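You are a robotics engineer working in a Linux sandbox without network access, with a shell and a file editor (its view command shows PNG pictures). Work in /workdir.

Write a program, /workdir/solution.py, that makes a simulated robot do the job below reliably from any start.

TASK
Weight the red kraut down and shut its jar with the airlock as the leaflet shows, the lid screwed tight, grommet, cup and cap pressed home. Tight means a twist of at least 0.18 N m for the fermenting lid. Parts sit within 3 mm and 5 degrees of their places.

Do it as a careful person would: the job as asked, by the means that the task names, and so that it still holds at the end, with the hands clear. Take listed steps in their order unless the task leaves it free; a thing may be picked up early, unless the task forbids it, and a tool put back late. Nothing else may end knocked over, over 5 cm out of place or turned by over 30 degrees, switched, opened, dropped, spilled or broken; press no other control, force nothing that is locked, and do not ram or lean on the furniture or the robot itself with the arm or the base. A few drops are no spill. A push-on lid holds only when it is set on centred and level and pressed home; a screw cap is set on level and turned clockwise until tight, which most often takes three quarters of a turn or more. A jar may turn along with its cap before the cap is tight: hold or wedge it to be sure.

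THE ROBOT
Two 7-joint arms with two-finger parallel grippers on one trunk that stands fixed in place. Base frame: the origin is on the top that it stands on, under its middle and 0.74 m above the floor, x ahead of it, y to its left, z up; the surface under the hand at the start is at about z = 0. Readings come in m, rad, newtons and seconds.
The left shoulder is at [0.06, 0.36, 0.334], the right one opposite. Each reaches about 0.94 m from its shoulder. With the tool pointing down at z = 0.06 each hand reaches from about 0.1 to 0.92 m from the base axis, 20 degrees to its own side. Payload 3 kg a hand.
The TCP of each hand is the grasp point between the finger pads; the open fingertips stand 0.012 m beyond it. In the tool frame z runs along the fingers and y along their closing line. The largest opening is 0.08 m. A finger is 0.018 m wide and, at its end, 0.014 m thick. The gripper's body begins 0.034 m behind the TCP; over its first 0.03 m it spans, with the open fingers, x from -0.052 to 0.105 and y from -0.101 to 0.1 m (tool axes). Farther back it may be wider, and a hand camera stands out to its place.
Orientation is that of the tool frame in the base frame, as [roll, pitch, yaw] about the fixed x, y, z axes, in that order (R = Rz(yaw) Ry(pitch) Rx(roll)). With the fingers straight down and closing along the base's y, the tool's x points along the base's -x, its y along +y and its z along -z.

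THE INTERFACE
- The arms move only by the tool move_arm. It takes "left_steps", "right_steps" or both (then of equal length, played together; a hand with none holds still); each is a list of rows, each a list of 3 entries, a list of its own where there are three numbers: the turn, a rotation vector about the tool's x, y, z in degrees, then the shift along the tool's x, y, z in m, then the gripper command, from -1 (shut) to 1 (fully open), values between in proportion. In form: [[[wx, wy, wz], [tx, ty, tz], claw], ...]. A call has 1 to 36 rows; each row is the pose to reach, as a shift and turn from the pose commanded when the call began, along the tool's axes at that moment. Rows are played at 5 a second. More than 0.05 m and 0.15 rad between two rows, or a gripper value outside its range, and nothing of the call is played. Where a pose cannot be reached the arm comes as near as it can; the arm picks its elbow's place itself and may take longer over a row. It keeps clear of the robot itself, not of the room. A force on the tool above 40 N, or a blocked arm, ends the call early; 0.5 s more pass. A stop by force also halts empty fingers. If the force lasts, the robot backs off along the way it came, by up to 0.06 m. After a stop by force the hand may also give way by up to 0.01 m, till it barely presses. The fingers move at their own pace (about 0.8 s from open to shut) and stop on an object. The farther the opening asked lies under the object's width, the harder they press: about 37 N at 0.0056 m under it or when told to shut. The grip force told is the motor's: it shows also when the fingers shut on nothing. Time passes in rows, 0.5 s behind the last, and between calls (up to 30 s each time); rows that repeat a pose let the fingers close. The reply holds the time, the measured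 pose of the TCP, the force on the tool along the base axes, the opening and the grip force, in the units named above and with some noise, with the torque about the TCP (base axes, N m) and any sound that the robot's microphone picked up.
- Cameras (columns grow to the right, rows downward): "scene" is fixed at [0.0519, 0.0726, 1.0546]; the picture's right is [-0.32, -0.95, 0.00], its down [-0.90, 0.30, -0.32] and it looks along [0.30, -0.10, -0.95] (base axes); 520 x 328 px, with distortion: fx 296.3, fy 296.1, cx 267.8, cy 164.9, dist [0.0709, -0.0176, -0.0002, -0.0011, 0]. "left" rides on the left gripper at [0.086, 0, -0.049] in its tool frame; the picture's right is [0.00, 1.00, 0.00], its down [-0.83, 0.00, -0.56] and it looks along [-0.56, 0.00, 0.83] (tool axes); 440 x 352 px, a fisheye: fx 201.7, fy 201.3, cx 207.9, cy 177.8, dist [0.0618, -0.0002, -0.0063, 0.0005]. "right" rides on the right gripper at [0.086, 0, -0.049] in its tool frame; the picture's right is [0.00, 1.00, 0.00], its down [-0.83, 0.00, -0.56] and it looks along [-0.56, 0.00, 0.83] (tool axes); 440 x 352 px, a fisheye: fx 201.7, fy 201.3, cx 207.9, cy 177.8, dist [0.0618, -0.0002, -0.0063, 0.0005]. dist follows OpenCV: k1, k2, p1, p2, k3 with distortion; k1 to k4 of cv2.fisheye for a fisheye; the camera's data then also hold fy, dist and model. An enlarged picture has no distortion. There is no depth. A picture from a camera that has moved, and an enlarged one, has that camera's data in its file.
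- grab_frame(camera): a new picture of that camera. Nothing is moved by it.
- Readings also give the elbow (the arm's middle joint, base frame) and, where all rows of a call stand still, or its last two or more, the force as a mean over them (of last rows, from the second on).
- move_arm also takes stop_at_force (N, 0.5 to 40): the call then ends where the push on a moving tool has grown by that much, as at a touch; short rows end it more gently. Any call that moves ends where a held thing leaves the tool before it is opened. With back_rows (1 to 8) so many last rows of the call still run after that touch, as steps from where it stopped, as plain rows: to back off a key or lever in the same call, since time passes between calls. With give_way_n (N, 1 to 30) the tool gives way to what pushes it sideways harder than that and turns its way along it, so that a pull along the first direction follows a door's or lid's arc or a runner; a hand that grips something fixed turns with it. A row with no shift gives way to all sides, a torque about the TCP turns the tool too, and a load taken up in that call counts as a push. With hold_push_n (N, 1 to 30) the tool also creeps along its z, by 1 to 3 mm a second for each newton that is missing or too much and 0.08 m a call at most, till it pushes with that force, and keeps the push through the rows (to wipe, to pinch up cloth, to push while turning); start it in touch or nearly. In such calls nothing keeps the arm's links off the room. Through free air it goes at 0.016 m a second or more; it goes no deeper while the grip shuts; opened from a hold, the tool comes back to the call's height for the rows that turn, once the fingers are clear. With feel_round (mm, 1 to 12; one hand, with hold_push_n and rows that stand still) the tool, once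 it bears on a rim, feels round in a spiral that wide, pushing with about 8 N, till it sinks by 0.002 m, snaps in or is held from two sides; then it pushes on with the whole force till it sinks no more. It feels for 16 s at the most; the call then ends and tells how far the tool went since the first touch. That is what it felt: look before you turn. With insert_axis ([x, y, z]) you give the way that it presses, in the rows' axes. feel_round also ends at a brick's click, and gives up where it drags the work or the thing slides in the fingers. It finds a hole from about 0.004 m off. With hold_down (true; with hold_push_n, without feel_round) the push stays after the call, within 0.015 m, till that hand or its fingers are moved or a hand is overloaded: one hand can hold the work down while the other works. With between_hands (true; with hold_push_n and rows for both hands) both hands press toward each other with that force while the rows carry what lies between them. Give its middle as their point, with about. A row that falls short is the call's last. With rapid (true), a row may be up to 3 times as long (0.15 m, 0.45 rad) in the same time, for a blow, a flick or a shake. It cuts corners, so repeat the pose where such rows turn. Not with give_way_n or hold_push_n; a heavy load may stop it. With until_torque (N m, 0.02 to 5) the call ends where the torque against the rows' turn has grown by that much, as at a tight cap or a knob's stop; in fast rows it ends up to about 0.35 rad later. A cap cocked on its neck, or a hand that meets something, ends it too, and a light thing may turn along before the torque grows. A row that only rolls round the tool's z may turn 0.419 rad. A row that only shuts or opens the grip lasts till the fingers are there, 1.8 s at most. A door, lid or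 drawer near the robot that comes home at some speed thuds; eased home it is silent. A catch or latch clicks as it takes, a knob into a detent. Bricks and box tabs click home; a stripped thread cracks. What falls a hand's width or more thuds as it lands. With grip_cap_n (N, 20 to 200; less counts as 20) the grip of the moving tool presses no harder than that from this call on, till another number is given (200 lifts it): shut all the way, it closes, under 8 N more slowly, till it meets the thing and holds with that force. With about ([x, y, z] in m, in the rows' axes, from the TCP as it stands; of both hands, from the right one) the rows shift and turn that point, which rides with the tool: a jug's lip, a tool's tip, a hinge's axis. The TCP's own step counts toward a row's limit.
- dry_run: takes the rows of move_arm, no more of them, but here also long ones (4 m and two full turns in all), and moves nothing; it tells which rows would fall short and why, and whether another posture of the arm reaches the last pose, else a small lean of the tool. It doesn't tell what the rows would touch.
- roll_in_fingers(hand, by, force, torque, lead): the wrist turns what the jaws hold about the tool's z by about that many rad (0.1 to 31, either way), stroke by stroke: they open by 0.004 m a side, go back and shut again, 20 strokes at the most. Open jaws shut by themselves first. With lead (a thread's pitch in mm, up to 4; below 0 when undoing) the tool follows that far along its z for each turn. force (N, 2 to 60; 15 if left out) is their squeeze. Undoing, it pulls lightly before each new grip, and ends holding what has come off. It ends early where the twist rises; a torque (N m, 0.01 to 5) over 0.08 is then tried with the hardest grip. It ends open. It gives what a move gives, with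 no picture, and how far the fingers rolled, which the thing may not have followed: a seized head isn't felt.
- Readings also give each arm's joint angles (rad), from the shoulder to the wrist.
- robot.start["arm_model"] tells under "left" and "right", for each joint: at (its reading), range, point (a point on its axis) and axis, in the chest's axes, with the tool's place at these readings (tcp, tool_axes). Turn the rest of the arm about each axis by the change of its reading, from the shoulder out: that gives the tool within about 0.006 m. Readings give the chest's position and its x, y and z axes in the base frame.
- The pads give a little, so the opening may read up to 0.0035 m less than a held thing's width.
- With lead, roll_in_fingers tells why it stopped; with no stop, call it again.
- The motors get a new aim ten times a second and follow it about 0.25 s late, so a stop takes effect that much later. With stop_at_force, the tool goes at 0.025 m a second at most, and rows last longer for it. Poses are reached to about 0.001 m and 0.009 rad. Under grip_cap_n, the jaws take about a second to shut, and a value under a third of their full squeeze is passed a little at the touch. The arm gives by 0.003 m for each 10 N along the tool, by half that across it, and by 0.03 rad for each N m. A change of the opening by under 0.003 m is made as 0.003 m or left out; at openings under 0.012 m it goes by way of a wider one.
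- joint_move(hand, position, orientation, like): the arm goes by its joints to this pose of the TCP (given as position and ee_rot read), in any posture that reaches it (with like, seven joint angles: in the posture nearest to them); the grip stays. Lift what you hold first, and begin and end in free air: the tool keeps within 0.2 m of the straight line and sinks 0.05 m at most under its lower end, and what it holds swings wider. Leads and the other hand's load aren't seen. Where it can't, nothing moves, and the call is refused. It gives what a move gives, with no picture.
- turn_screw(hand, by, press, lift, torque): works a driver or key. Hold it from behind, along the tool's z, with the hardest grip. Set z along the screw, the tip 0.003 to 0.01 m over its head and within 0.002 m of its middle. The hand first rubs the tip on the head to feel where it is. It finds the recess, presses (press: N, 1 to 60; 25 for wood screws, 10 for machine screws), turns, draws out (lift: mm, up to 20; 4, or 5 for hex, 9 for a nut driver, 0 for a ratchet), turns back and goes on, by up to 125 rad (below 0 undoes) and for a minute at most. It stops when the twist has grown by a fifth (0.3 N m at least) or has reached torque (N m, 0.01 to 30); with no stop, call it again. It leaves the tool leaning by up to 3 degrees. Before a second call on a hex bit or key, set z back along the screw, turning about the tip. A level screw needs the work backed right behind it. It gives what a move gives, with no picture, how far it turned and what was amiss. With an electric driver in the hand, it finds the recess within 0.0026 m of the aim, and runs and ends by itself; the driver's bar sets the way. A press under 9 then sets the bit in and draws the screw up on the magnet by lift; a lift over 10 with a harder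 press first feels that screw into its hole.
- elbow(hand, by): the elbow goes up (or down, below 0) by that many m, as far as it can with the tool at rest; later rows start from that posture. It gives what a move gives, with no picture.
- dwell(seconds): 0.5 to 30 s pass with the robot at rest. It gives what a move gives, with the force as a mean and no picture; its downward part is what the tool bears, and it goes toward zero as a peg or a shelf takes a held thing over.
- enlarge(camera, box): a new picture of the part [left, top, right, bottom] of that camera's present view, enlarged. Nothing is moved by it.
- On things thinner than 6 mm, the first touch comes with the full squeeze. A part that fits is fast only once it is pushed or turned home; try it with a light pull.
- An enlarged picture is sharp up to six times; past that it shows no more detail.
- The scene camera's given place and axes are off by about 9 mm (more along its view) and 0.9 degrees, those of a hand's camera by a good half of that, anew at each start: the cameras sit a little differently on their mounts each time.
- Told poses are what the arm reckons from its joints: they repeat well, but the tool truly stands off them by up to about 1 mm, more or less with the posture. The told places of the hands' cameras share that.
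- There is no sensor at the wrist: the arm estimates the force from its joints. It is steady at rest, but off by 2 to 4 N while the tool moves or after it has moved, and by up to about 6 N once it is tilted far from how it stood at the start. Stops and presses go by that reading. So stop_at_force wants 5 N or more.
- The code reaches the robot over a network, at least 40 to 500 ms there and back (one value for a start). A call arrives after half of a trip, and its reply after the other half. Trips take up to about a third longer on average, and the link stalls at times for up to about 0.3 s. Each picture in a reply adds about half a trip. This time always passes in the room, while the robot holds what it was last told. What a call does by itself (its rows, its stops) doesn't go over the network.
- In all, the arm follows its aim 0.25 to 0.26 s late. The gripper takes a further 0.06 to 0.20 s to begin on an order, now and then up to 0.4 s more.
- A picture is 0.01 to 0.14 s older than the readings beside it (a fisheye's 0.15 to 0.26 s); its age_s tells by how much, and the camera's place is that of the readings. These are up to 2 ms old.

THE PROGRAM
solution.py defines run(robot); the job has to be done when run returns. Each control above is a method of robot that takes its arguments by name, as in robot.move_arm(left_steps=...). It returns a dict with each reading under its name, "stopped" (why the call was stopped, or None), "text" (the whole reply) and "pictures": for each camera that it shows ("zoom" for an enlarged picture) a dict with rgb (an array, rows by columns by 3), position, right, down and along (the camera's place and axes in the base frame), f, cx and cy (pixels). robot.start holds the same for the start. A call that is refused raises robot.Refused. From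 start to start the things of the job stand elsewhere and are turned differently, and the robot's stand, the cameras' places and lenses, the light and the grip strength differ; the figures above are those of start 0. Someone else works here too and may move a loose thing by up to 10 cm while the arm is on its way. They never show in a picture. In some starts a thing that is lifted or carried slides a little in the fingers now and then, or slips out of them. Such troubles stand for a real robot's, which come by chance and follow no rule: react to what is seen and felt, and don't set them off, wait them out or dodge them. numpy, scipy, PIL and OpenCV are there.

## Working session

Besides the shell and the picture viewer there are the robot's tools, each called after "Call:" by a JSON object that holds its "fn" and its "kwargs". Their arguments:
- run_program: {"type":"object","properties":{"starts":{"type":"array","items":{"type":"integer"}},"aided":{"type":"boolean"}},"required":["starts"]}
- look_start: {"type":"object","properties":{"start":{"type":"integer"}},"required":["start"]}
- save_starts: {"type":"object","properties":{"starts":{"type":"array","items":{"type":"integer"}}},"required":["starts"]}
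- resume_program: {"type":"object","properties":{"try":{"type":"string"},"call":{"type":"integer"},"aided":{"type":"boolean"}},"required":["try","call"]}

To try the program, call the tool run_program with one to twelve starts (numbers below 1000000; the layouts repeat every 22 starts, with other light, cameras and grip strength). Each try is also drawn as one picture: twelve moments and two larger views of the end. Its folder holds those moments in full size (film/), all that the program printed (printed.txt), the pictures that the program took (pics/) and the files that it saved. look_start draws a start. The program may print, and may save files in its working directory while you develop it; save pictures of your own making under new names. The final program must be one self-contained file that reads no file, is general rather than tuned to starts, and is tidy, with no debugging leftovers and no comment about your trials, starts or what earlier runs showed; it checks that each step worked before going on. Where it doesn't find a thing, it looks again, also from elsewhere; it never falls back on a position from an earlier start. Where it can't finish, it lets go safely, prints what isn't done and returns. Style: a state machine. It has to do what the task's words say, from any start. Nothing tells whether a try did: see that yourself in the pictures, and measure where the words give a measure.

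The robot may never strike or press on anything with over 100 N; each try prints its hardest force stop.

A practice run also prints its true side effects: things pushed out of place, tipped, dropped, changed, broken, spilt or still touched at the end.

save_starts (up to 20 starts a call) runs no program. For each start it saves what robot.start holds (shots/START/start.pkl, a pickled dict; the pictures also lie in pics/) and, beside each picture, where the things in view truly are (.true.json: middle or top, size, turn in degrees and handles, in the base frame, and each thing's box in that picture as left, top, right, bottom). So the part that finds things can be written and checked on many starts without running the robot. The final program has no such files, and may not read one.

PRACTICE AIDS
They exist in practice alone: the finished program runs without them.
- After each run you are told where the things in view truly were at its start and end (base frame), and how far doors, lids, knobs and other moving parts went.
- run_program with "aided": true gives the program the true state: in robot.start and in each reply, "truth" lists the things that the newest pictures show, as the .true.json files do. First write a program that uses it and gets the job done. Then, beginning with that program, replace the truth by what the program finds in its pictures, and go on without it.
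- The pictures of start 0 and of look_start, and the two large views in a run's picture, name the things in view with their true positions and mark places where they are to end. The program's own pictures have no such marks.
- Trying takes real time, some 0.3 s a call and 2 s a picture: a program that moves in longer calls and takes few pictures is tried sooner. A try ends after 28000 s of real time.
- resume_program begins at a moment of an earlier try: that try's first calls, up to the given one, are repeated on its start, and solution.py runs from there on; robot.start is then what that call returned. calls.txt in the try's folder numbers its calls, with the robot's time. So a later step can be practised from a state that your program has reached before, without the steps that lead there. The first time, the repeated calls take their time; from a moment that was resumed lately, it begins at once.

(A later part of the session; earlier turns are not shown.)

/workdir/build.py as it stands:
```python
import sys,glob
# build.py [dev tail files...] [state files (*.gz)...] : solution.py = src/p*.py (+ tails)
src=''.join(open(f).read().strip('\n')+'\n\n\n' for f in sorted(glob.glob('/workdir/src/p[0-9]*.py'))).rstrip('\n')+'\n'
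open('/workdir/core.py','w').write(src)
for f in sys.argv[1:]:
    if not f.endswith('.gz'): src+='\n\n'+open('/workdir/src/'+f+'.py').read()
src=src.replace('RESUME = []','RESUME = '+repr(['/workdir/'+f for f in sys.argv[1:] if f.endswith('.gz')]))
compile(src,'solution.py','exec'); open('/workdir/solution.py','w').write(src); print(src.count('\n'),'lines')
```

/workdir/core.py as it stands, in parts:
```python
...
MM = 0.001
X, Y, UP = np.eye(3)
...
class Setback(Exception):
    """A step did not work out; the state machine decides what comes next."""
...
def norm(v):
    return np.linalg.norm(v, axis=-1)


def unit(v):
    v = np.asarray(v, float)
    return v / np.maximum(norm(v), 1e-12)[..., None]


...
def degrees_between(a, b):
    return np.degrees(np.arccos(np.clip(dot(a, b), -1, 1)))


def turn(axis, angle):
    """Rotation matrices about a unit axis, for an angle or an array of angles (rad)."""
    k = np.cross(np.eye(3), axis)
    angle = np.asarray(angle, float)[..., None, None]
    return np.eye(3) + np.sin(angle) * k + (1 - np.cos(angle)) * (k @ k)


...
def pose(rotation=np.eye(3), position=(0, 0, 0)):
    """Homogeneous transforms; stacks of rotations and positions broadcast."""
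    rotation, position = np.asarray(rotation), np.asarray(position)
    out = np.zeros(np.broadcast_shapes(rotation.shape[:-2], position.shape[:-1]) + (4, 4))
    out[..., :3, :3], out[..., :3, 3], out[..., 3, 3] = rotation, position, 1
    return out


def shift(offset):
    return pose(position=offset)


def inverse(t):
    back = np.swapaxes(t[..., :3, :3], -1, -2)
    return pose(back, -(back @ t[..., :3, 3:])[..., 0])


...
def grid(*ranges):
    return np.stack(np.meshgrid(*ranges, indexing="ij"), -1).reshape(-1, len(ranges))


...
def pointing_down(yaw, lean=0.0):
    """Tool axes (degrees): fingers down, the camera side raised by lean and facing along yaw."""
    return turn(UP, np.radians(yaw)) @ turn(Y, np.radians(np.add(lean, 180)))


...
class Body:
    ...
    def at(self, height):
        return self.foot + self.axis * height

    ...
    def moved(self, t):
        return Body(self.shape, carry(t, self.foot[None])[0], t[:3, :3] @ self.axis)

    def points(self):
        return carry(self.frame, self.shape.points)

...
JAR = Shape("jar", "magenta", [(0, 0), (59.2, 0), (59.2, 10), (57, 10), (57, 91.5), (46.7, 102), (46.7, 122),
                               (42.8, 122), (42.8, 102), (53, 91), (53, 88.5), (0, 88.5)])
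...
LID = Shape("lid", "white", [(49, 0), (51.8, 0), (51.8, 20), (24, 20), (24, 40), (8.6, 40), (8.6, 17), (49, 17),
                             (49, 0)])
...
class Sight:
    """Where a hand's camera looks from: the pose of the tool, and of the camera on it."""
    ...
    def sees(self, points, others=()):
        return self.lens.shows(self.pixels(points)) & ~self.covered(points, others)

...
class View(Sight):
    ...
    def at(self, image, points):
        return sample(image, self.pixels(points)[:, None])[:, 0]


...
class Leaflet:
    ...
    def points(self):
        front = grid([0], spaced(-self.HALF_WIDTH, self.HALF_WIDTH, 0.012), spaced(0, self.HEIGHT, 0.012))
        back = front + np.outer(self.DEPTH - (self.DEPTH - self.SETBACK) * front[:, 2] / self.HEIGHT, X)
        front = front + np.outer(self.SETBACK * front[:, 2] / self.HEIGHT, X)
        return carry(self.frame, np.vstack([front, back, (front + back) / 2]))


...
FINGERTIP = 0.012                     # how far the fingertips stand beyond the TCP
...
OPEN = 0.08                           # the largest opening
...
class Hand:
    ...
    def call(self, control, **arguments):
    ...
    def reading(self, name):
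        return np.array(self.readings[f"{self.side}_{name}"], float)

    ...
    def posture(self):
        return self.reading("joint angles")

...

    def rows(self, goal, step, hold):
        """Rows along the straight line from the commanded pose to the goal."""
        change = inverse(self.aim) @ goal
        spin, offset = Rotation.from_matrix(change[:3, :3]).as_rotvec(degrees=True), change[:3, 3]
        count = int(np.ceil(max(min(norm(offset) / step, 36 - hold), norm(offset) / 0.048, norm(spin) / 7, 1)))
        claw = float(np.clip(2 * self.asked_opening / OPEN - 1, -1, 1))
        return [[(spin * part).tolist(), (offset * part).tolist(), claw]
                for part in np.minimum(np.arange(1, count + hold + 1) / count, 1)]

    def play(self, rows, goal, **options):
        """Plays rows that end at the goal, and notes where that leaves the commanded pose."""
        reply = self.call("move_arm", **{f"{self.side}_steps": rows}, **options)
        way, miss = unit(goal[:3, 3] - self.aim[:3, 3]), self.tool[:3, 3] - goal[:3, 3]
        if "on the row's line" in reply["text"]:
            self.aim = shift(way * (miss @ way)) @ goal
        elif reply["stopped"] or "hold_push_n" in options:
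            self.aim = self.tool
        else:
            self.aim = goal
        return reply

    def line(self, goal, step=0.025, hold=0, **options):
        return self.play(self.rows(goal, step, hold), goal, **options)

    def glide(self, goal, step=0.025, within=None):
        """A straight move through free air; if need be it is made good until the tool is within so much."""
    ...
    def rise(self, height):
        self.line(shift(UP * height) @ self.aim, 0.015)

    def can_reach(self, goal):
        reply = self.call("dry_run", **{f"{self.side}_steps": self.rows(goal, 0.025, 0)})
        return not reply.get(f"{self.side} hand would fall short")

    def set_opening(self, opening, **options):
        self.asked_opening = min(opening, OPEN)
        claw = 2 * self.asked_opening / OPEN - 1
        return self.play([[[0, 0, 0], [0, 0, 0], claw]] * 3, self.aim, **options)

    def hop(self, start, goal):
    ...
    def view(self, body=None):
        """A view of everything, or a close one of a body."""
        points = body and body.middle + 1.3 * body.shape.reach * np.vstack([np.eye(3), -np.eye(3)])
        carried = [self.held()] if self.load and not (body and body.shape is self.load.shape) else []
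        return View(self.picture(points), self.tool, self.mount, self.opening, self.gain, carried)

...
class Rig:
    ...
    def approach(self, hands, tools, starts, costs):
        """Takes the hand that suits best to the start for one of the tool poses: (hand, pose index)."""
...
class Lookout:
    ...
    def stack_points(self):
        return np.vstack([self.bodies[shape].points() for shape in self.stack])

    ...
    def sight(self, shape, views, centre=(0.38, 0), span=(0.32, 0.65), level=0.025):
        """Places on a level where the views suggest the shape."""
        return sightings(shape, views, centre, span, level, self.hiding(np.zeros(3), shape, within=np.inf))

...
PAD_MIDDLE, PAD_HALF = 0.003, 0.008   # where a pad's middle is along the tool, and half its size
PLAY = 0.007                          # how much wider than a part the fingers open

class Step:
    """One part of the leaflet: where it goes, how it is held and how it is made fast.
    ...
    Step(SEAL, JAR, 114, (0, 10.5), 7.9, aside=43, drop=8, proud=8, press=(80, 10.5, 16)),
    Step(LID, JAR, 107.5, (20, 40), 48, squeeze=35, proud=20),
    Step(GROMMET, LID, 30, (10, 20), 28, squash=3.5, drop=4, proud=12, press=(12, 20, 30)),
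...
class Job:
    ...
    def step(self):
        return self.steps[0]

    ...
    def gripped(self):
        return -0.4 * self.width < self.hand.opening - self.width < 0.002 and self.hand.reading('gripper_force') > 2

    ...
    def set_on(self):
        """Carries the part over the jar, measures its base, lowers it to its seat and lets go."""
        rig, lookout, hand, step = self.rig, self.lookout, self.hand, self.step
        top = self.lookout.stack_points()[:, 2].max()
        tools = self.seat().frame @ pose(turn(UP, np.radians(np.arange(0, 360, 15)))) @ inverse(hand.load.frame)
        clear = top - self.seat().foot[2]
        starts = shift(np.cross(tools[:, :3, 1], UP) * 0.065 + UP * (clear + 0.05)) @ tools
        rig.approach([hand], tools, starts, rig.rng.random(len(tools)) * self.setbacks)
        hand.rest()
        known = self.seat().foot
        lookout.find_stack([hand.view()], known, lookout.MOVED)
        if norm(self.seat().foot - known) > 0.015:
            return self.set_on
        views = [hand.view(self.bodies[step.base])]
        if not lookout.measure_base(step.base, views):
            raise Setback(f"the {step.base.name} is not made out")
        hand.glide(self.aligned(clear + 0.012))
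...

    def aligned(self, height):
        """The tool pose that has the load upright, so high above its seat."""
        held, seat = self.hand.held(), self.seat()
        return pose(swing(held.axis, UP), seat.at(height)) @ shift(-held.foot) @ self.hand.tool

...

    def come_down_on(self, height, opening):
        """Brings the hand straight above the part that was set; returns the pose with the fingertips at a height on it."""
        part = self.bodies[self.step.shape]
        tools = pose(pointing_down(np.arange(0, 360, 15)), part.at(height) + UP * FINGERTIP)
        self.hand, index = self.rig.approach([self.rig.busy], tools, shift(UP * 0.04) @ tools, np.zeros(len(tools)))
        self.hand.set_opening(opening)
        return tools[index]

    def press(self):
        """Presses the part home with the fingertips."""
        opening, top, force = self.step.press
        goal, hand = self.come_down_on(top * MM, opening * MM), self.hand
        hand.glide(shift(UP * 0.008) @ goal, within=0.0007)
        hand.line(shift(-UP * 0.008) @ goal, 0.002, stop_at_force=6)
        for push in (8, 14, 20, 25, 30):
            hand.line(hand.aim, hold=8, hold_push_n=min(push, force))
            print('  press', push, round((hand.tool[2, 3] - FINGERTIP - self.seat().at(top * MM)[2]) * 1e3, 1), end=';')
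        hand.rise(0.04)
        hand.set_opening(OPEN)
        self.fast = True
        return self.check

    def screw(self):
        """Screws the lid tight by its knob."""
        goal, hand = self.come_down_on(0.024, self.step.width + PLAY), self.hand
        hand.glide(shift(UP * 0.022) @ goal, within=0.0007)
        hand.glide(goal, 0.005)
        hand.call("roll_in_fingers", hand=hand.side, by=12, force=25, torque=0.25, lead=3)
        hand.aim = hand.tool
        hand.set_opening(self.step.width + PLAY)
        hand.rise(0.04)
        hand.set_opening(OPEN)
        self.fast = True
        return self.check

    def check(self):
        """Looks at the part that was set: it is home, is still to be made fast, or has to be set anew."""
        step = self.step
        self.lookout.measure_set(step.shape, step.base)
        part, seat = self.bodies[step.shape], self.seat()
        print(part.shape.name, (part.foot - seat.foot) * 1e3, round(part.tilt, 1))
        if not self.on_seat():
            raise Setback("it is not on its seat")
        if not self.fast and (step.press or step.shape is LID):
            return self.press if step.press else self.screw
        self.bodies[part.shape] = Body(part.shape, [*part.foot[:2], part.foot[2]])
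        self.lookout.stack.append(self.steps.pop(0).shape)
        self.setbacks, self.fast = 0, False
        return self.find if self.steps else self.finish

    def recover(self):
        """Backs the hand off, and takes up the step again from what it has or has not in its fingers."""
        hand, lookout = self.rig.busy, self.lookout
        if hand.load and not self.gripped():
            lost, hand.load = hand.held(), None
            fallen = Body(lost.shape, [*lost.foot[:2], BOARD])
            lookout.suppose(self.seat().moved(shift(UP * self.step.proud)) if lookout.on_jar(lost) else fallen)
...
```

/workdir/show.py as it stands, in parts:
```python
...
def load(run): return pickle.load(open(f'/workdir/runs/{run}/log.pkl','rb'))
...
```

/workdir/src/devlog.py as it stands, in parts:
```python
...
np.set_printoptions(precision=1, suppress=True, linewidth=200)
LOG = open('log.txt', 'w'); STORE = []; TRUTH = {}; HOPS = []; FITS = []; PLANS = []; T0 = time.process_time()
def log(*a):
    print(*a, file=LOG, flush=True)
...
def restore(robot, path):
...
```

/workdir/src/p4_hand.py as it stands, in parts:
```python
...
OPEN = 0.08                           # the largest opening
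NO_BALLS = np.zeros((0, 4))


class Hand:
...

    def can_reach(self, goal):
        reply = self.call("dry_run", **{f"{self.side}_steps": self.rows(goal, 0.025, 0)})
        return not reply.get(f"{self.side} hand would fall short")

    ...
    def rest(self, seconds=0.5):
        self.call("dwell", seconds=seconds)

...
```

```bash
cd /workdir && ./lg 020_start1 "== find cup" 42 210; cat runs/020_start1/calls.txt | sed -n 255p; ls runs/020_start1/*.gz | xargs -n1 basename | tr '\n' ' '
```

```text
== find cup cpu23 
 truth jar:[271. -41. 61.]t0y79.0 packing disc:[272. -41. 103.]t0y62.0 weight:[273. -41. 106.]t0y-133.0 seal:[271. -41. 119.]t0y-134.0 lid:[271. -41. 129.]t0y32.0 grommet:[271. -41. 149.]t0y-31.0
 #340 t570 r join -> [ 370.7 -117.7 205.3] F[ 0.2 1.3 -0.4] Tz0.09 w79.9 g0 
 #341 t573 r join -> [ 444.1 -236.6 170.6] F[0. 1.9 0.5] Tz0.03 w79.9 g0 
 F27 identify cup v[34] foot [ 454.3 -285.2 27.9] tilt 94.0 moved [ 22.7 -27.6 35.9] 94.0deg q0.82 o0.94 err [ 1.8 -0.2 -2.4] tilt 90 margin 190
 #344 t578 r join -> [ 450. -275.3 106.4] F[ 0. 1.8 -0.3] Tz0.11 w79.9 g0 
 F28 identify cup v[35, 34] foot [ 454.1 -285. 27.6] tilt 90.1 moved [ 21.2 -24.8 35. ] 90.1deg q0.81 o0.94 err [ 1.3 -0.2 -0.4] tilt 90 margin 281
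 F29 identify cup's stand v[34, 36] foot [ 368.6 -189.4 0. ] tilt 8.6 moved [ -2.4 5.3 -15. ] 8.6deg q0.66 o0.66 margin 3
== pick cup cpu26 
 #348 t587 r join -> [ 432.5 -241.5 99.5] F[ 1.3 -0.5 -0.3] Tz-0.02 w79.9 g0 
 #350 t590 r move 3r [0 0 0] c42 -> [ 432.6 -241.1 99.6] F[ 0.7 -0.5 -0.3] Tz-0.07 w41.8 g0 
 F30 measure cup v[37] foot [ 454.1 -285.3 27.7] tilt 89.8 moved [ 0.1 -0.3 0.1] 0.4deg q0.64 o0.96 err [ 1.5 -0.4 -0.3] tilt 90 
 #353 t593 r move 2r [0. 0.3 0.3] [-0.4 0.1 39.8] c42 -> [ 428.2 -246.2 60.1] F[ 0.6 0.7 -0.2] Tz0.04 w41.8 g0 
 #355 t596 r move 6r [-0. 0. 30.] c42 stop_at_force=8 -> [ 424.7 -251.1 30.6] F[1.2 0.9 0.3] Tz0.10 w41.8 g0 
 #356 t598 r move 3r [0 0 0] c0 grip_cap_n=20 -> [ 424.7 -251.1 30.7] F[1. 0.9 0.3] Tz0.11 w34.0 g18 
 #357 t600 r move 5r [ -0.6 -3.5 -19.7] c0 -> [ 424.6 -251.2 50.4] F[ 0.4 -0.4 -2.6] Tz-0.09 w34.0 g18 
 #358 t601 r move 4r [ -1.6 -8.6 -49.2] c0 -> [ 424.5 -251.2 100.1] F[ 1.1 0.2 -1.6] Tz-0.02 w34.0 g18 
== examine cup cpu30 
 F31 measure cup v[38] foot [ 453.1 -284.2 97. ] tilt 88.4 moved [-0.9 0.9 -0.8] 1.5deg q0.59 o0.96 err [0.5 0.7 1. ] tilt 90 
== set_on cup cpu30 
 #361 t607 r join -> [336.8 -58.6 253.4] F[-0.7 1.7 0.3] Tz0.31 w34.0 g18 
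 F32 measure lid v[39] foot [272.7 -42.1 109.6] tilt 0.0 moved [ 1. -0.9 -0. ] 0.0deg q0.68 o0.63 err [ 1.7 -1.1 0.6] tilt 0 
 F33 measure grommet v[40] FAILED foot [272.8 -42.1 139.7] tilt 0.0 moved 0.0deg q1.00 o0.00 err [ 1.8 -1.1 0.7] tilt 0 
== note cup cpu30 the grommet is not made out
== recover cup cpu30 
 #366 t611 r move 5r [59.9 -0.1 -3.9] c0 -> [336.5 -59.1 313.4] F[-2.4 2.8 -0.9] Tz0.36 w34.0 g18 
== examine cup cpu30 
 F34 measure cup v[41] foot [334.4 -58.6 268.6] tilt 1.5 moved [ 0.4 -0.1 -0.8] 1.4deg q0.64 o0.83 err [ 0.6 -0.3 -0.4] tilt 2 
== set_on cup cpu30 
 #369 t616 r join -> [272.5 25.6 254.1] F[ 2.9 -0.7 0.9] Tz-0.27 w34.0 g17 
 F35 measure lid v[42] foot [271.7 -41. 109.6] tilt 0.1 moved [-1. 1.1 -0. ] 0.1deg q0.81 o0.79 err [0.7 0. 0.6] tilt 0 
 F36 measure grommet v[43] FAILED foot [271.8 -41. 139.7] tilt 0.0 moved 0.0deg q1.00 o0.00 err [0.8 0. 0.7] tilt 0 
== note cup cpu30 the grommet is not made out
== recover cup cpu30 
 #374 t620 r move 5r [60. -0.1 -2.4] c0 -> [272.8 26. 314.7] F[2. 1.1 0.8] Tz-0.20 w34.0 g17 
== examine cup cpu30 
 F37 measure cup v[44] foot [272.7 23.3 269.4] tilt 0.1 moved [ 0.1 0.7 -0.3] 0.3deg q0.63 o0.84 err [ 0.7 0.3 -0.6] tilt 0 
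== set_on cup cpu30 
 #377 t626 r join -> [330.3 -74.7 254.5] F[-3. 2. 0.7] Tz0.17 w34.0 g18 
 F38 measure lid v[45] foot [273. -41.9 109.6] tilt 0.1 moved [ 1.3 -0.9 -0. ] 0.1deg q0.80 o0.72 err [ 2. -0.9 0.6] tilt 0 
 F39 measure grommet v[46] FAILED foot [273.1 -41.8 139.7] tilt 0.0 moved 0.0deg q1.00 o0.00 err [ 2.1 -0.8 0.7] tilt 0 
== note cup cpu31 the grommet is not made out
255 438.0 s roll_in_fingers
state_197.gz state_205.gz state_220.gz state_237.gz state_248.gz state_258.gz state_267.gz state_275.gz state_288.gz state_308.gz state_317.gz state_330.gz state_339.gz state_347.gz state_360.gz state_368.gz state_376.gz state_384.gz state_392.gz state_400.gz state_408.gz state_416.gz state_424.gz state_432.gz 
```

```bash
cd /workdir && python3 show.py 020_start1 c3 s450 F32 F33 F31 F34 v45 v46
```

```text
(no output)
```

View /workdir/v/m.png

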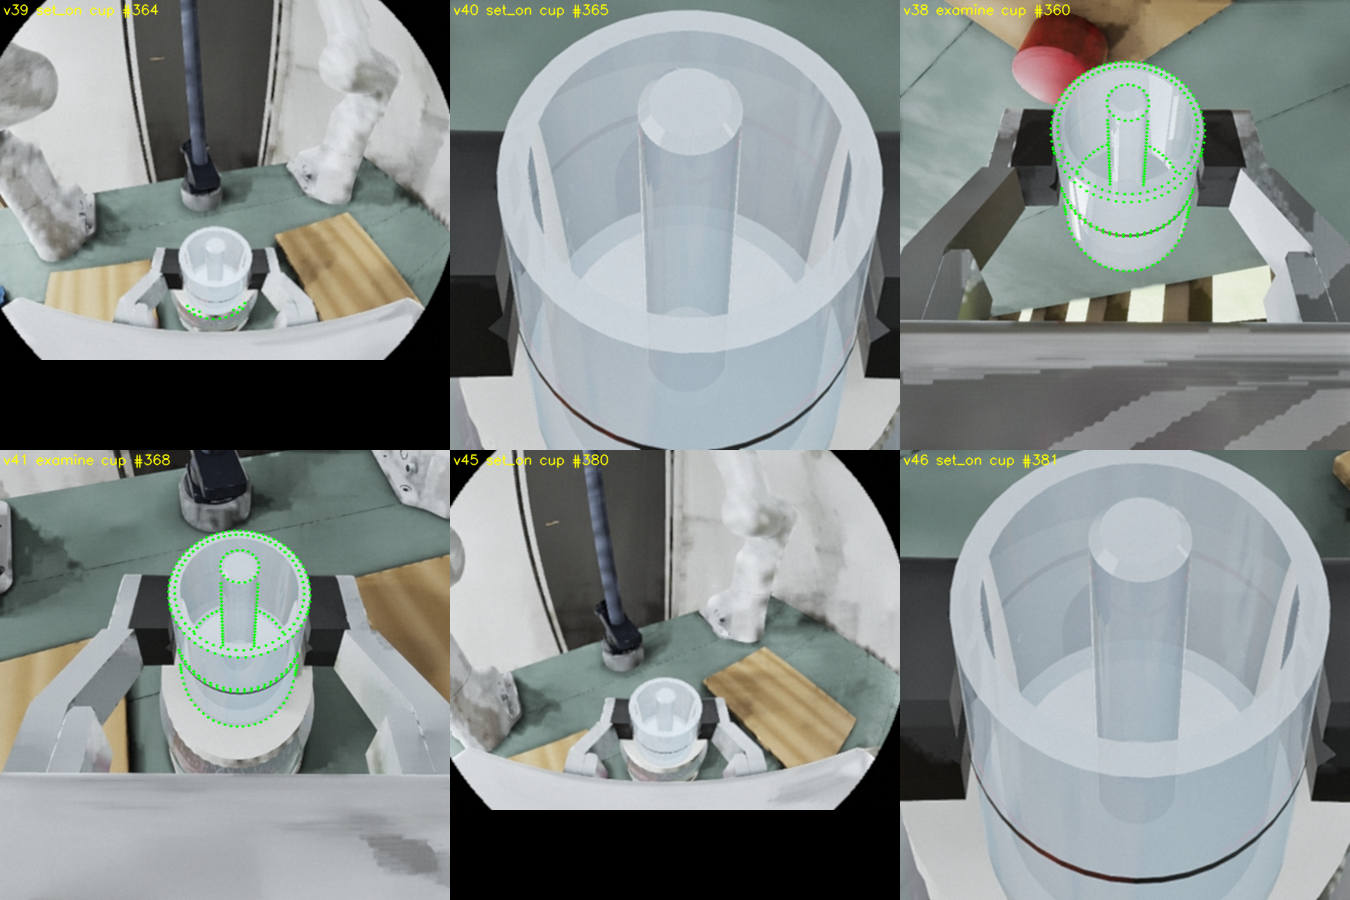

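```bash
cd /workdir && cat > src/probe.py <<'EOF'
def tr(hand, *names):
    hand.view()
    log('   TRUTH', ' '.join(f"{n}:{np.array(t['centre']) * 1e3}t{t.get('tilt')}y{t.get('yaw')}" for n, t in TRUTH.items() if any(k in n for k in names) and 'board' not in n and 'leaf' not in n), 'q7', round(hand.posture[6], 2), 'T', hand.reading('torque') * 100)
def spin(hand, deg, **k):
    hand.line(hand.aim @ pose(turn(UP, np.radians(deg))), **k)
def probe(job):
    goal, hand = job.come_down_on(0.024, job.step.width + PLAY), job.hand
    hand.glide(shift(UP * 0.022) @ goal, within=0.0007)
    hand.glide(goal, 0.005)
    tr(hand, 'kraut jar', 'lid')
    log(str([t for n, t in TRUTH.items() if 'lid' in n]))
    for _ in range(3):
        hand.call("roll_in_fingers", hand=hand.side, by=2.4, force=25, lead=4)
        hand.aim = hand.tool
        tr(hand, 'kraut jar', 'lid')
    hand.set_opening(0.06)
    for _ in range(2): spin(hand, np.degrees(-2.0 - hand.posture[6]) * 0.7)
    tr(hand, 'kraut jar', 'lid')
    hand.set_opening(0, grip_cap_n=40)
    hand.line(hand.aim, hold=8, hold_push_n=15)
    tr(hand, 'kraut jar', 'lid')
    for i in range(22):
        spin(hand, 10, hold=3, hold_push_n=15)
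        tr(hand, 'kraut jar', 'lid')
    hand.set_opening(0.06)
    tr(hand, 'kraut jar', 'lid')
    hand.rise(0.05)
    tr(hand, 'kraut jar', 'lid')
EOF
python3 build.py devlog probe runs/020_start1/state_248.gz
```

```text
1857 lines
```

Call:
{"fn": "resume_program", "kwargs": {"try": "020_start1", "call": 248, "aided": true}}

```text
start 1: the program ran to its end; ended at 498 s after 68 calls; force stops 3, the hardest at 44 N; side effects: none; picture: runs/021_start1/film.png
truly, at the start (base frame, m): kraut jar middle [0.272, -0.041, 0.061], turned 98.0 degrees; packing disc middle [0.177, 0.197, 0.025], turned 3.0 degrees; pickling weight middle [0.278, 0.356, 0.021], turned 136.0 degrees; jar seal middle [0.376, 0.135, 0.015], turned 152.0 degrees; airlock bell middle [0.283, -0.312, 0.029], turned 122.0 degrees; fermenting lid middle [0.235, -0.216, 0.03], turned -89.0 degrees; rubber grommet middle [0.328, -0.31, 0.02], turned -25.0 degrees; airlock cup middle [0.434, -0.257, 0.028], turned -57.0 degrees; airlock cap middle [0.427, -0.324, 0.023], turned 166.0 degrees; kraut jar leaflet middle [0.582, 0.037, 0.133], turned -87.0 degrees; kraut jar parts board middle [0.311, -0.245, 0.015], turned -89.0 degrees; blue t-shirt middle [0.285, -0.566, 0.028], its own corners (two of the hem, then the upper outer ends) [[0.222, -0.548, 0.002], [0.251, -0.635, 0.002], [0.281, -0.662, 0.001], [0.241, -0.484, 0.001]], the middle of its top edge [0.385, -0.587, 0.002], 20% lying open
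truly, at the end (base frame, m): kraut jar middle [0.272, -0.036, 0.061], turned 63.0 degrees; packing disc middle [0.273, -0.036, 0.103], turned 46.0 degrees; pickling weight middle [0.274, -0.036, 0.106], turned -149.0 degrees; jar seal middle [0.271, -0.037, 0.119], turned -149.0 degrees; airlock bell middle [0.283, -0.312, 0.029], turned 122.0 degrees; fermenting lid middle [0.272, -0.036, 0.128], turned 0.0 degrees; rubber grommet middle [0.328, -0.31, 0.02], turned -25.0 degrees; airlock cup middle [0.431, -0.26, 0.027], turned -139.0 degrees; airlock cap middle [0.427, -0.324, 0.023], turned 166.0 degrees; kraut jar parts board middle [0.311, -0.245, 0.015], turned -89.0 degrees; kraut jar leaflet middle [0.582, 0.037, 0.133], turned -87.0 degrees; kraut jar parts board middle [0.315, 0.23, 0.005], turned -90.0 degrees
```

```bash
cd /workdir && ./lg 021_start1 "" 90 230 | sed -e 's/kraut jar/J/; s/fermenting lid/L/; s/ r move / /' 
```

```text
 #249 t388 r join -> [273.3 -40.7 191.5] F[0.1 1. 0.4] Tz0.14 w79.9 g0 
 #251 t390 3r [0 0 0] c55 -> [273.4 -40.6 191.6] F[0.1 1.1 0.4] Tz0.14 w55.1 g0 
 #252 t391 1r [-0. -0. 18.] c55 -> [272.4 -40.6 173.5] F[-0.1 -0.5 0.6] Tz0.13 w55.1 g0 
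 #254 t394 5r [ 0. 0. 22.] c55 stop_at_force=10 -> [272.9 -40.7 151.1] F[-0.5 0. 0.9] Tz0.05 w55.1 g0 
 TRUTH J:[272. -41. 61.]t0y98.0 L:[272. -41. 135.]t0y-134.0 q7 -3.04 T [ 3. -13. 5.]
[{'name': 'L', 'centre': [0.272, -0.041, 0.135], 'size': [0.104, 0.104, 0.04], 'yaw': -134.0, 'tilt': 0, 'foot_top_z': [0.115, 0.155]}]
 #256 t403 r roll by=2.4 force=25 lead=4 -> [272.9 -41.2 149.8] F[0.7 0.4 0.6] Tz0.02 w71.7 g0 fingers rolled: 2.409 | strokes: 2
 TRUTH J:[272. -41. 61.]t0y98.0 L:[272. -41. 133.]t0y88.0 q7 -0.68 T [-3. 6. 2.]
 #258 t412 r roll by=2.4 force=25 lead=4 -> [272.3 -40.4 148.3] F[-0.2 -0.5 1.1] Tz0.06 w71.7 g0 fingers rolled: 2.409 | strokes: 2
 TRUTH J:[272. -41. 61.]t0y98.0 L:[272. -41. 132.]t0y-50.0 q7 1.68 T [11. -8. 6.]
 #260 t430 r roll by=2.4 force=25 lead=4 -> [272.6 -41. 146.2] F[-0.7 -0.1 -0.1] Tz0.06 w71.7 g0 fingers rolled: 2.409 | strokes: 2
 TRUTH J:[272. -41. 61.]t0y98.0 L:[272. -41. 130.]t0y173.0 q7 1.95 T [ 13. -12. 6.]
 #262 t432 3r [0 0 0] c60 -> [272.6 -41. 146.1] F[-0.7 0. -0.1] Tz0.06 w59.5 g0 
 #263 t438 23r [ 0. 0. -158.5] c60 -> [272.9 -40.7 146.4] F[-0.2 -0.5 -0.1] Tz0.09 w59.5 g0 
 #264 t440 8r [ -0. -0. -51.7] c60 -> [273.1 -40.6 146.1] F[-0.3 0.6 -1.1] Tz0.00 w59.5 g0 
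 TRUTH J:[272. -41. 61.]t0y98.0 L:[272. -41. 130.]t0y173.0 q7 -1.58 T [ 3. -5. 0.]
 #266 t442 3r [0 0 0] c0 grip_cap_n=40 -> [272.9 -41. 147.1] F[ 0. 1.8 -1.1] Tz0.12 w47.3 g37 
 #267 t445 9r [0. 0. 0.] c0 hold_push_n=15 -> [273. -40.9 147. ] F[-3.9 -4. 16. ] Tz0.04 w47.3 g37 
 TRUTH J:[272. -41. 61.]t0y98.0 L:[272. -41. 130.]t0y173.0 q7 -1.59 T [-6. 11. 4.]
 #269 t447 5r [-0. 0. 10.] c0 hold_push_n=15 -> [273. -40.9 146.9] F[-4.5 -4.9 17.1] Tz0.02 w47.3 g37 
 TRUTH J:[272. -41. 61.]t0y98.0 L:[272. -41. 130.]t0y163.0 q7 -1.42 T [-9. 3. 2.]
 #271 t450 5r [-0. -0. 10.] c0 hold_push_n=15 -> [273. -40.9 146.8] F[-4.2 -4.3 15.2] Tz-0.08 w47.3 g37 
 TRUTH J:[272. -41. 61.]t0y98.0 L:[272. -41. 130.]t0y153.0 q7 -1.25 T [ 0. -14. -8.]
 #273 t452 5r [-0. -0. 10.] c0 hold_push_n=15 -> [272.9 -40.9 146.7] F[-4.3 -4.4 15. ] Tz0.06 w47.3 g37 
 TRUTH J:[272. -41. 61.]t0y98.0 L:[272. -41. 130.]t0y143.0 q7 -1.08 T [ 8. 11. 6.]
 #275 t454 5r [ 0. 0. 10.] c0 hold_push_n=15 -> [272.9 -40.9 146.6] F[-2.7 -4.7 15.7] Tz-0.04 w47.3 g37 
 TRUTH J:[272. -41. 61.]t0y98.0 L:[272. -41. 130.]t0y133.0 q7 -0.9 T [-9. 8. -4.]
 #277 t456 5r [-0. 0. 10.] c0 hold_push_n=15 -> [272.9 -40.8 146.6] F[-4.1 -4.9 15.1] Tz-0.02 w47.3 g37 
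 TRUTH J:[272. -41. 61.]t0y98.0 L:[272. -41. 129.]t0y123.0 q7 -0.73 T [-10. 0. -2.]
 #279 t459 5r [-0. -0. 10.] c0 hold_push_n=15 -> [272.8 -40.8 146.5] F[-2.7 -4.6 15. ] Tz0.03 w47.3 g37 
 TRUTH J:[272. -41. 61.]t0y98.0 L:[272. -41. 129.]t0y113.0 q7 -0.56 T [-12. 12. 3.]
 #281 t461 5r [ 0. -0. 10.] c0 hold_push_n=15 -> [272.8 -40.8 146.4] F[-3.6 -4.5 16. ] Tz0.04 w47.3 g37 
 TRUTH J:[272. -41. 61.]t0y98.0 L:[272. -41. 129.]t0y103.0 q7 -0.39 T [ 9. 20. 4.]
 #283 t463 5r [ 0. -0. 10.] c0 hold_push_n=15 -> [272.8 -40.7 146.3] F[-2.9 -5.6 15.3] Tz0.02 w47.3 g37 
 TRUTH J:[272. -41. 61.]t0y98.0 L:[272. -41. 129.]t0y93.0 q7 -0.21 T [5. 6. 2.]
 #285 t466 5r [ 0. 0. 10.] c0 hold_push_n=15 -> [272.8 -40.6 146.1] F[-4.7 -5.2 14. ] Tz0.08 w47.3 g36 
 TRUTH J:[272. -41. 61.]t0y98.0 L:[272. -41. 129.]t0y83.0 q7 -0.04 T [ 2. -28. 8.]
 #287 t468 5r [ 0. 0. 10.] c0 hold_push_n=15 -> [272.7 -40.8 145.9] F[-2.4 -4.2 12.6] Tz0.11 w47.3 g37 
 TRUTH J:[272. -41. 61.]t0y98.0 L:[272. -41. 129.]t0y73.0 q7 0.13 T [ 1. 21. 11.]
 #289 t470 5r [ 0. -0. 10.] c0 hold_push_n=15 -> [272.8 -40.7 145.8] F[-3.5 -6. 15.5] Tz-0.06 w47.3 g37 
 TRUTH J:[272. -41. 61.]t0y98.0 L:[272. -41. 129.]t0y63.0 q7 0.3 T [ 4. 2. -6.]
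 #291 t473 5r [ 0. 0. 10.] c0 hold_push_n=15 -> [272.8 -40.6 145.7] F[-4.1 -4.8 14.6] Tz0.00 w47.3 g36 
 TRUTH J:[272. -41. 61.]t0y98.0 L:[273. -41. 129.]t0y53.0 q7 0.48 T [ -8. -17. 0.]
 #293 t475 5r [-0. 0. 10.] c0 hold_push_n=15 -> [272.8 -40.5 145.5] F[-3.5 -6.4 15.7] Tz0.05 w47.3 g37 
 TRUTH J:[273. -41. 61.]t0y98.0 L:[273. -41. 129.]t0y43.0 q7 0.64 T [18. -2. 5.]
 #295 t477 5r [-0. 0. 10.] c0 hold_push_n=15 -> [274.1 -40.3 144.6] F[-0.2 -6.2 15.9] Tz0.22 w47.3 g36 
 TRUTH J:[273. -41. 61.]t0y98.0 L:[273. -41. 129.]t0y39.0 q7 0.81 T [ 0. -7. 22.]
 #297 t480 5r [-0. 0. 10.] c0 hold_push_n=15 -> [274.2 -40.7 143.2] F[ 1. -5.7 12.6] Tz0.46 w46.2 g33 
 TRUTH J:[272. -41. 61.]t0y98.0 L:[272. -41. 129.]t0y38.0 q7 0.98 T [16. 6. 46.]
 #299 t482 5r [ 0. -0. 10.] c0 hold_push_n=15 -> [274. -40.3 142.8] F[-1. -3.1 15.3] Tz0.66 w46.6 g34 
 TRUTH J:[272. -40. 61.]t0y91.0 L:[272. -40. 128.]t0y30.0 q7 1.14 T [ 2. 10. 66.]
 #301 t484 5r [-0. -0. 10.] c0 hold_push_n=15 -> [273.7 -40.1 141.5] F[ 0.5 -5.9 14.3] Tz0.73 w47.3 g35 
 TRUTH J:[272. -40. 61.]t0y83.0 L:[272. -40. 128.]t0y22.0 q7 1.31 T [ 3. 7. 73.]
 #303 t486 5r [ 0. -0. 10.] c0 hold_push_n=15 -> [273.5 -39.9 141.1] F[-2.4 -2. 15.6] Tz0.77 w47.3 g37 
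 TRUTH J:[272. -39. 61.]t0y76.0 L:[272. -39. 128.]t0y14.0 q7 1.49 T [-23. 35. 77.]
 #305 t488 5r [-0. -0. 10.] c0 hold_push_n=15 -> [274. -40. 141.1] F[-0.7 -1.7 0.4] Tz0.18 w47.3 g36 stops so far: 1, the hardest at 44 N | stopped in row 2 (right hand): the force on the tool passed its limit at 44 N (the 
 TRUTH J:[272. -39. 61.]t0y74.0 L:[272. -39. 128.]t0y11.0 q7 1.53 T [ 6. -43. 18.]
 #307 t490 5r [-0. -0. 10.] c0 hold_push_n=15 -> [274. -38.7 141.1] F[-3.7 -1.5 15.3] Tz0.91 w47.6 g38 stops so far: 1, the hardest at 44 N
 TRUTH J:[272. -37. 61.]t0y67.0 L:[272. -37. 128.]t0y4.0 q7 1.69 T [-2. 16. 91.]
 #309 t492 5r [-0. -0. 10.] c0 hold_push_n=15 -> [274. -38.3 141.2] F[-0.5 0.5 -0.1] Tz0.18 w47.6 g37 stops so far: 2, the hardest at 44 N | stopped in row 3 (right hand): the force on the tool passed its limit at 40 N (the
 TRUTH J:[272. -37. 61.]t0y65.0 L:[272. -37. 128.]t0y2.0 q7 1.74 T [ 45. -12. 18.]
 #311 t494 5r [-0. 0. 10.] c0 hold_push_n=15 -> [273.6 -38. 141.2] F[ 3.1 1.6 -0.2] Tz-0.02 w47.6 g37 stops so far: 3, the hardest at 44 N | stopped in row 2 (right hand): the force on the tool passed its limit at 41 N (the
 TRUTH J:[272. -36. 61.]t0y63.0 L:[272. -36. 129.]t0y0.0 q7 1.77 T [ -7. -16. -2.]
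 #313 t496 3r [0 0 0] c60 -> [273.6 -37.9 141.2] F[ 0.7 -0.5 0.3] Tz0.10 w59.5 g0 stops so far: 3, the hardest at 44 N
 TRUTH J:[272. -36. 61.]t0y63.0 L:[272. -36. 128.]t0y0.0 q7 1.77 T [ 3. 7. 10.]
 #315 t498 4r [ -0.2 0.1 -50. ] c60 -> [273.7 -36.8 191.4] F[-0.2 -1.8 0.1] Tz0.02 w59.5 g0 stops so far: 3, the hardest at 44 N
 TRUTH J:[272. -36. 61.]t0y63.0 L:[272. -36. 128.]t0y0.0 q7 1.67 T [ 19. -10. 2.]
cpu1
```

```bash
cd /workdir && python3 - <<'EOF'
import sys; sys.path.insert(0,'/workdir')
from show import *
L=load('020_start1')
last=None
for i,(st,side,_,n,tr) in enumerate(L['store']):
    s=[(k[:10],tr[k]['centre'],tr[k]['yaw'],tr[k].get('foot_top_z')) for k in ('kraut jar','fermenting lid') if k in tr]
    if s!=last: print(i,st,n,s)
    last=s
EOF
grep -n "roll" runs/016*/log.txt | cut -c1-300; ls runs/020_start1/film; cat runs/020_start1/printed.txt | head -5
```

```text
0 find lid 201 [('kraut jar', [0.272, -0.041, 0.061], 98.0, [0.0, 0.122]), ('fermenting', [0.235, -0.216, 0.03], -89.0, [0.01, 0.05])]
4 examine lid 220 [('kraut jar', [0.272, -0.041, 0.061], 98.0, [0.0, 0.122]), ('fermenting', [0.235, -0.216, 0.1], -89.0, [0.08, 0.12])]
5 set_on lid 225 [('kraut jar', [0.272, -0.041, 0.061], 98.0, [0.0, 0.122]), ('fermenting', [0.334, -0.024, 0.195], -134.0, [0.174, 0.216])]
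7 set_on lid 229 [('kraut jar', [0.272, -0.041, 0.061], 98.0, [0.0, 0.122]), ('fermenting', [0.273, -0.041, 0.156], -131.0, [0.135, 0.178])]
9 check lid 240 [('kraut jar', [0.272, -0.041, 0.061], 98.0, [0.0, 0.122]), ('fermenting', [0.272, -0.041, 0.135], -131.0, [0.115, 0.155])]
13 check lid 261 [('kraut jar', [0.271, -0.042, 0.061], 79.0, [0.0, 0.122]), ('fermenting', [0.271, -0.042, 0.129], 34.0, [0.109, 0.149])]
30 check grommet 333 [('kraut jar', [0.271, -0.041, 0.061], 79.0, [0.0, 0.122]), ('fermenting', [0.271, -0.041, 0.129], 32.0, [0.109, 0.149])]
runs/016_start1/log.txt:298:  #333 t512 r roll by=12 force=25 torque=0.25 lead=3 -> [272.3 -40.3 150.2] F[ 1.4 -0.8 -1.6] Tz0.10 w71.7 g0 fingers rolled: 2.583 | strokes: 3 | stopped: the twist at the wrist rose to the torque asked for
00_0s.png
01_25s.png
02_66s.png
03_88s.png
04_126s.png
05_156s.png
06_218s.png
07_270s.png
08_373s.png
09_487s.png
10_634s.png
11_686s.png
lid [ 0.6 -0.5  8. ] 0.0
lid [-0.9 -0.3  2.1] 0.3
grommet [-0.2  0.2  1.5] 0.6
  press 8 0.7;  press 14 -0.1;  press 20 -0.2;  press 25 -0.2;  press 30 -0.2;grommet [0.1 0.  0.1] 0.3
cup: the grommet is not made out
```

```bash
cd /workdir && grep -h "heard" runs/019*/log.txt runs/016*/log.txt | sed -e 's/\[0. 0. 0.\]//g' | cut -c1-170 | head -20; python3 - <<'EOF'
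import pickle
s=pickle.load(open('/workdir/shots/0/start.pkl','rb'))
print(s['arm_model']['left']['range']); print([k for k in s])
EOF
grep -h "on the row's line" runs/020_start1/log.txt | head -1 | cut -c150-700
```

```text
[[-2.86234, 2.86234], [-1.72788, 1.72788], [-2.86234, 2.86234], [0.10472, 3.03687], [-2.86234, 2.86234], [-0.57596, 3.12414], [-3.64774, 2.07694]]
['stopped', 'text', 'clock', 'left_position', 'left_ee_rot', 'left_force', 'left_torque', 'left_width', 'left_gripper_force', 'left_joint angles', 'left_elbow', 'right_position', 'right_ee_rot', 'right_force', 'right_torque', 'right_width', 'right_gripper_force', 'right_joint angles', 'right_elbow', 'chest position', 'chest axes', 'pictures', 'arm_model']
 (right hand): the force on the tool changed by as much as was asked; the commanded pose now lies on the row's line, as far along as the tool got
```

```bash
cd /workdir && python3 - <<'EOF'
def sub(path, old, new, count=1):
    s=open(path).read(); assert old in s, (path, old); open(path,'w').write(s.replace(old,new,count))
p='/workdir/src/p4_hand.py'
s=open(p).read()
a=s.index('    def rows(self'); b=s.index('    def play(self')
s=s[:a]+'''    def rows(self, spin, offset, count, hold=0):
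        """Rows that make a turn (degrees) and a shift in even steps, and then stand still."""
        claw = float(np.clip(2 * self.asked_opening / OPEN - 1, -1, 1))
        return [[(spin * part).tolist(), (offset * part).tolist(), claw]
                for part in np.minimum(np.arange(1, count + hold + 1) / count, 1)]

    def rows_to(self, goal, step, hold=0):
        """Rows along the straight line from the commanded pose to the goal."""
        change = inverse(self.aim) @ goal
        spin, offset = Rotation.from_matrix(change[:3, :3]).as_rotvec(degrees=True), change[:3, 3]
        count = max(min(norm(offset) / step, 36 - hold), norm(offset) / 0.048, norm(spin) / 7, 1)
        return self.rows(spin, offset, int(np.ceil(count)), hold)

'''+s[b:]
open(p,'w').write(s)
sub(p,"        return self.play(self.rows(goal, step, hold), goal, **options)\n",'''        return self.play(self.rows_to(goal, step, hold), goal, **options)

    def roll(self, degrees, step, pitch=0.0, hold=0, **options):
        """Turns the tool about its own z, following a thread of the given pitch."""
        spin, offset = UP * degrees, UP * pitch * degrees / 360
        rows = self.rows(spin, offset, int(abs(degrees) // step) + 1, hold)
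        return self.play(rows, self.aim @ pose(turn(UP, np.radians(degrees)), offset), **options)
''')
sub(p,'self.rows(goal, 0.025, 0)','self.rows_to(goal, 0.025)')
sub(p,'''        self.asked_opening = min(opening, OPEN)
        claw = 2 * self.asked_opening / OPEN - 1
        return self.play([[[0, 0, 0], [0, 0, 0], claw]] * 3, self.aim, **options)
''','''        self.asked_opening = min(opening, OPEN)
        self.line(self.aim, hold=2, **options)
''')
sub(p,'''        if "on the row's line" in reply["text"]:
''','''        if "on the row's line" in reply["text"] and "until_torque" not in options:
''')

p='/workdir/src/p7_job.py'
s=open(p).read()
a=s.index('    def screw(self):'); b=s.index('    def check(self):')
s=s[:a]+'''    def screw(self):
        """Screws the lid tight by its knob, stroke by stroke."""
        self.come_down_on(LID_TOP, self.step.width + 2 * PLAY)
        hand = self.hand
        hand.glide(shift(UP * 0.026) @ self.on_top(LID_TOP), within=0.0007)
        hand.glide(shift(-UP * 0.02) @ hand.aim, 0.005)
        for _ in range(5):
            self.fast = self.stroke()
            if self.fast:
                break
        hand.rise(0.04)
        hand.set_opening(OPEN)
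        return self.check

    def stroke(self):
        """One stroke of the wrist, pressing down so that the jar cannot turn along; tells whether the lid is tight."""
        hand = self.hand
        hand.roll(np.degrees(hand.arm.low[6] + 0.7 - hand.posture[6]), 20)
        hand.line(shift(-UP * 0.012) @ hand.aim, 0.002, stop_at_force=5)
        hand.set_opening(0, grip_cap_n=40)
        if not self.gripped():
            raise Setback("the fingers did not close on the knob")
        hand.line(shift(-UP * 0.004) @ hand.aim, hold=4)
        slack, twists = hand.reading("torque")[2], [0]
        if hand.roll(235, 7, PITCH, until_torque=0.2)["stopped"]:
            while len(twists) < 5 and sum(twists[-2:]) < 0.6:
                hand.roll(10, 7, PITCH, hold=3)
                twists.append(hand.reading("torque")[2] - slack)
        hand.rise(0.003)
        hand.set_opening(self.width + 2 * PLAY)
        hand.rise(0.005)
        return sum(twists[-2:]) >= 0.6

'''+s[b:]
a=s.index('    def come_down_on(self'); b=s.index('    def press(self')
s=s[:a]+'''    def come_down_on(self, height, opening):
        """Brings the hand straight above the part that was set, for the fingertips to meet it at a height."""
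        tools = pose(pointing_down(np.arange(0, 360, 15)), self.bodies[self.step.shape].at(height) + UP * FINGERTIP)
        self.hand = self.rig.approach([self.rig.busy], tools, shift(UP * 0.04) @ tools, np.zeros(len(tools)))[0]
        self.hand.set_opening(opening)

    def on_top(self, height):
        """The tool pose with the fingertips at a height on the part that was set."""
        return pose(self.hand.aim[:3, :3], self.bodies[self.step.shape].at(height) + UP * FINGERTIP)

'''+s[b:]
open(p,'w').write(s)
sub(p,'''        goal, hand = self.come_down_on(top * MM, opening * MM), self.hand
''','''        self.come_down_on(top * MM, opening * MM)
        goal, hand = self.on_top(top * MM), self.hand
''')
sub(p,"self.come_down_on(LID_TOP, self.step.width + 2 * PLAY)\n        hand = self.hand","self.come_down_on(LID_TOP, self.step.width + 2 * PLAY)\n        hand, self.width = self.hand, self.step.width")
sub(p,'''        top = self.lookout.stack_points()[:, 2].max()
        tools = self.seat().frame @ pose(turn(UP, np.radians(np.arange(0, 360, 15)))) @ inverse(hand.load.frame)
        clear = top - self.seat().foot[2]
        starts = shift(np.cross(tools[:, :3, 1], UP) * 0.065 + UP * (clear + 0.05)) @ tools
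        rig.approach([hand], tools, starts, rig.rng.random(len(tools)) * self.setbacks)
''','''        clear = lookout.stack_points()[:, 2].max() - self.seat().foot[2]
        offsets, costs = self.viewpoints(clear)
        spins = self.seat().frame @ pose(turn(UP, np.radians(np.arange(0, 360, 15))))[:, None]
        tools, starts = ((spins @ shift(away) @ inverse(hand.load.frame)).reshape(-1, 4, 4) for away in (0 * offsets, offsets))
        rig.approach([hand], tools, starts, np.tile(costs, len(spins)) + rig.rng.random(len(tools)) * self.setbacks)
''')
sub(p,'''    def aligned(self, height):''','''    def viewpoints(self, clear):
        """The two best shifts of the load off its seat, in its own axes, for seeing the base past it; and their costs."""
        hand, seat, base = self.hand, self.seat(), self.bodies[self.step.base]
        hold = inverse(hand.load.frame)
        back = unit(np.cross(hold[:3, 1], UP))
        offsets = grid([0.04, 0.065, 0.09, 0.115], [0, 0.03, -0.03, 0.06, -0.06], [clear + 0.025, clear + 0.05])
        offsets = offsets @ np.array([back, np.cross(UP, back), UP])
        marks = base.points()
        marks = marks[marks[:, 2] > marks[:, 2].max() - 0.006]
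        sights = [Sight(hand.lens, tool, hand.mount, hand.opening, [hand.load.moved(tool)])
                  for tool in seat.frame @ shift(offsets) @ hold]
        costs = np.array([10 * (1 - sight.sees(marks).mean()) + 40 * norm(sight.eye - marks.mean(0)) for sight in sights])
        best = np.argsort(costs)[:2]
        return offsets[best], costs[best]

    def aligned(self, height):''')
p='/workdir/src/p6_steps.py'
sub(p,"Step(LID, JAR, 107.5, (20, 40), 48, squeeze=35, proud=20)","Step(LID, JAR, 109, (20, 40), 48, squeeze=35, proud=9, askew=4)")
sub(p,"PLAY = 0.007  ","LID_TOP, PITCH = 0.02, 0.004          # height of the lid round its knob, and its thread's pitch\nPLAY = 0.007  ")
EOF
python3 build.py && cat > /tmp/t_vp.py <<'EOF'
import sys; sys.path.insert(0,'/workdir')
exec(open('/workdir/core.py').read()+open('/workdir/src/devlog.py').read().replace("open('log.txt', 'w')","open('/tmp/log.txt','w')"))
for f in sys.argv[1:]:
    job,name=restore(None,f)
    clear=job.lookout.stack_points()[:,2].max()-job.seat().foot[2]
    o,c=job.viewpoints(clear); hold=inverse(job.hand.load.frame); back=unit(np.cross(hold[:3,1],UP))
    print(job.step.shape.name,'lean',round(degrees_between(hold[:3,2],-UP)),(o@np.array([back,np.cross(UP,back),UP]).T-[0,0,clear])*1e3,c)
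EOF
python3 /tmp/t_vp.py runs/020_start1/state_{220,288,360}.gz runs/019_start1/state_{60,108,152}.gz
```

```text
1764 lines
lid lean 41 [[115.   0.  25.]
 [ 90.  60.  25.]] [7.7 7.7]
grommet lean 29 [[65.  0. 25.]
 [40.  0. 25.]] [5.9 5.9]
cup lean 86 [[ 90.  60.  25.]
 [ 90. -60.  25.]] [9.2 9.2]
packing disc lean 0 [[ 65.  30.  25.]
 [ 65. -30.  25.]] [4.4 4.5]
weight lean 16 [[90.  0. 25.]
 [90. 30. 25.]] [3.5 3.7]
seal lean 0 [[65. 30. 25.]
 [65. 60. 25.]] [4.2 4.2]
```

```bash
cd /workdir && python3 - <<'EOF'
def sub(path, old, new, count=1):
    s=open(path).read(); assert old in s, (path, old); open(path,'w').write(s.replace(old,new,count))
p='/workdir/src/p7_job.py'
sub(p,'''        hand.line(shift(-UP * 0.004) @ hand.aim, hold=4)
''','''        hand.bear(15)
''')
sub(p,'''            while len(twists) < 5''','''            hand.bear(15)
            while len(twists) < 5''')
sub(p,'''        hand.rise(0.003)
        hand.set_opening(self.width + 2 * PLAY)
        hand.rise(0.005)
''','''        hand.set_opening(self.width + 2 * PLAY)
        hand.rise(0.009)
''')
p='/workdir/src/p4_hand.py'
sub(p,'''    def can_reach(self''','''    def bear(self, force):
        """Leans on what the hand touches with about that force, by the arm's own give."""
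        self.rise(np.clip(self.reading("force")[2] - force, -15, 15) * GIVE)
        self.rest()

    def can_reach(self''')
sub(p,'''NO_BALLS = np.zeros((0, 4))
''','''GIVE = 0.0003                         # how far the arm gives along the tool for each newton
''')
EOF
python3 build.py devlog runs/020_start1/state_248.gz runs/019_start4/state_224.gz runs/019_start18/state_192.gz
```

```text
1880 lines
```

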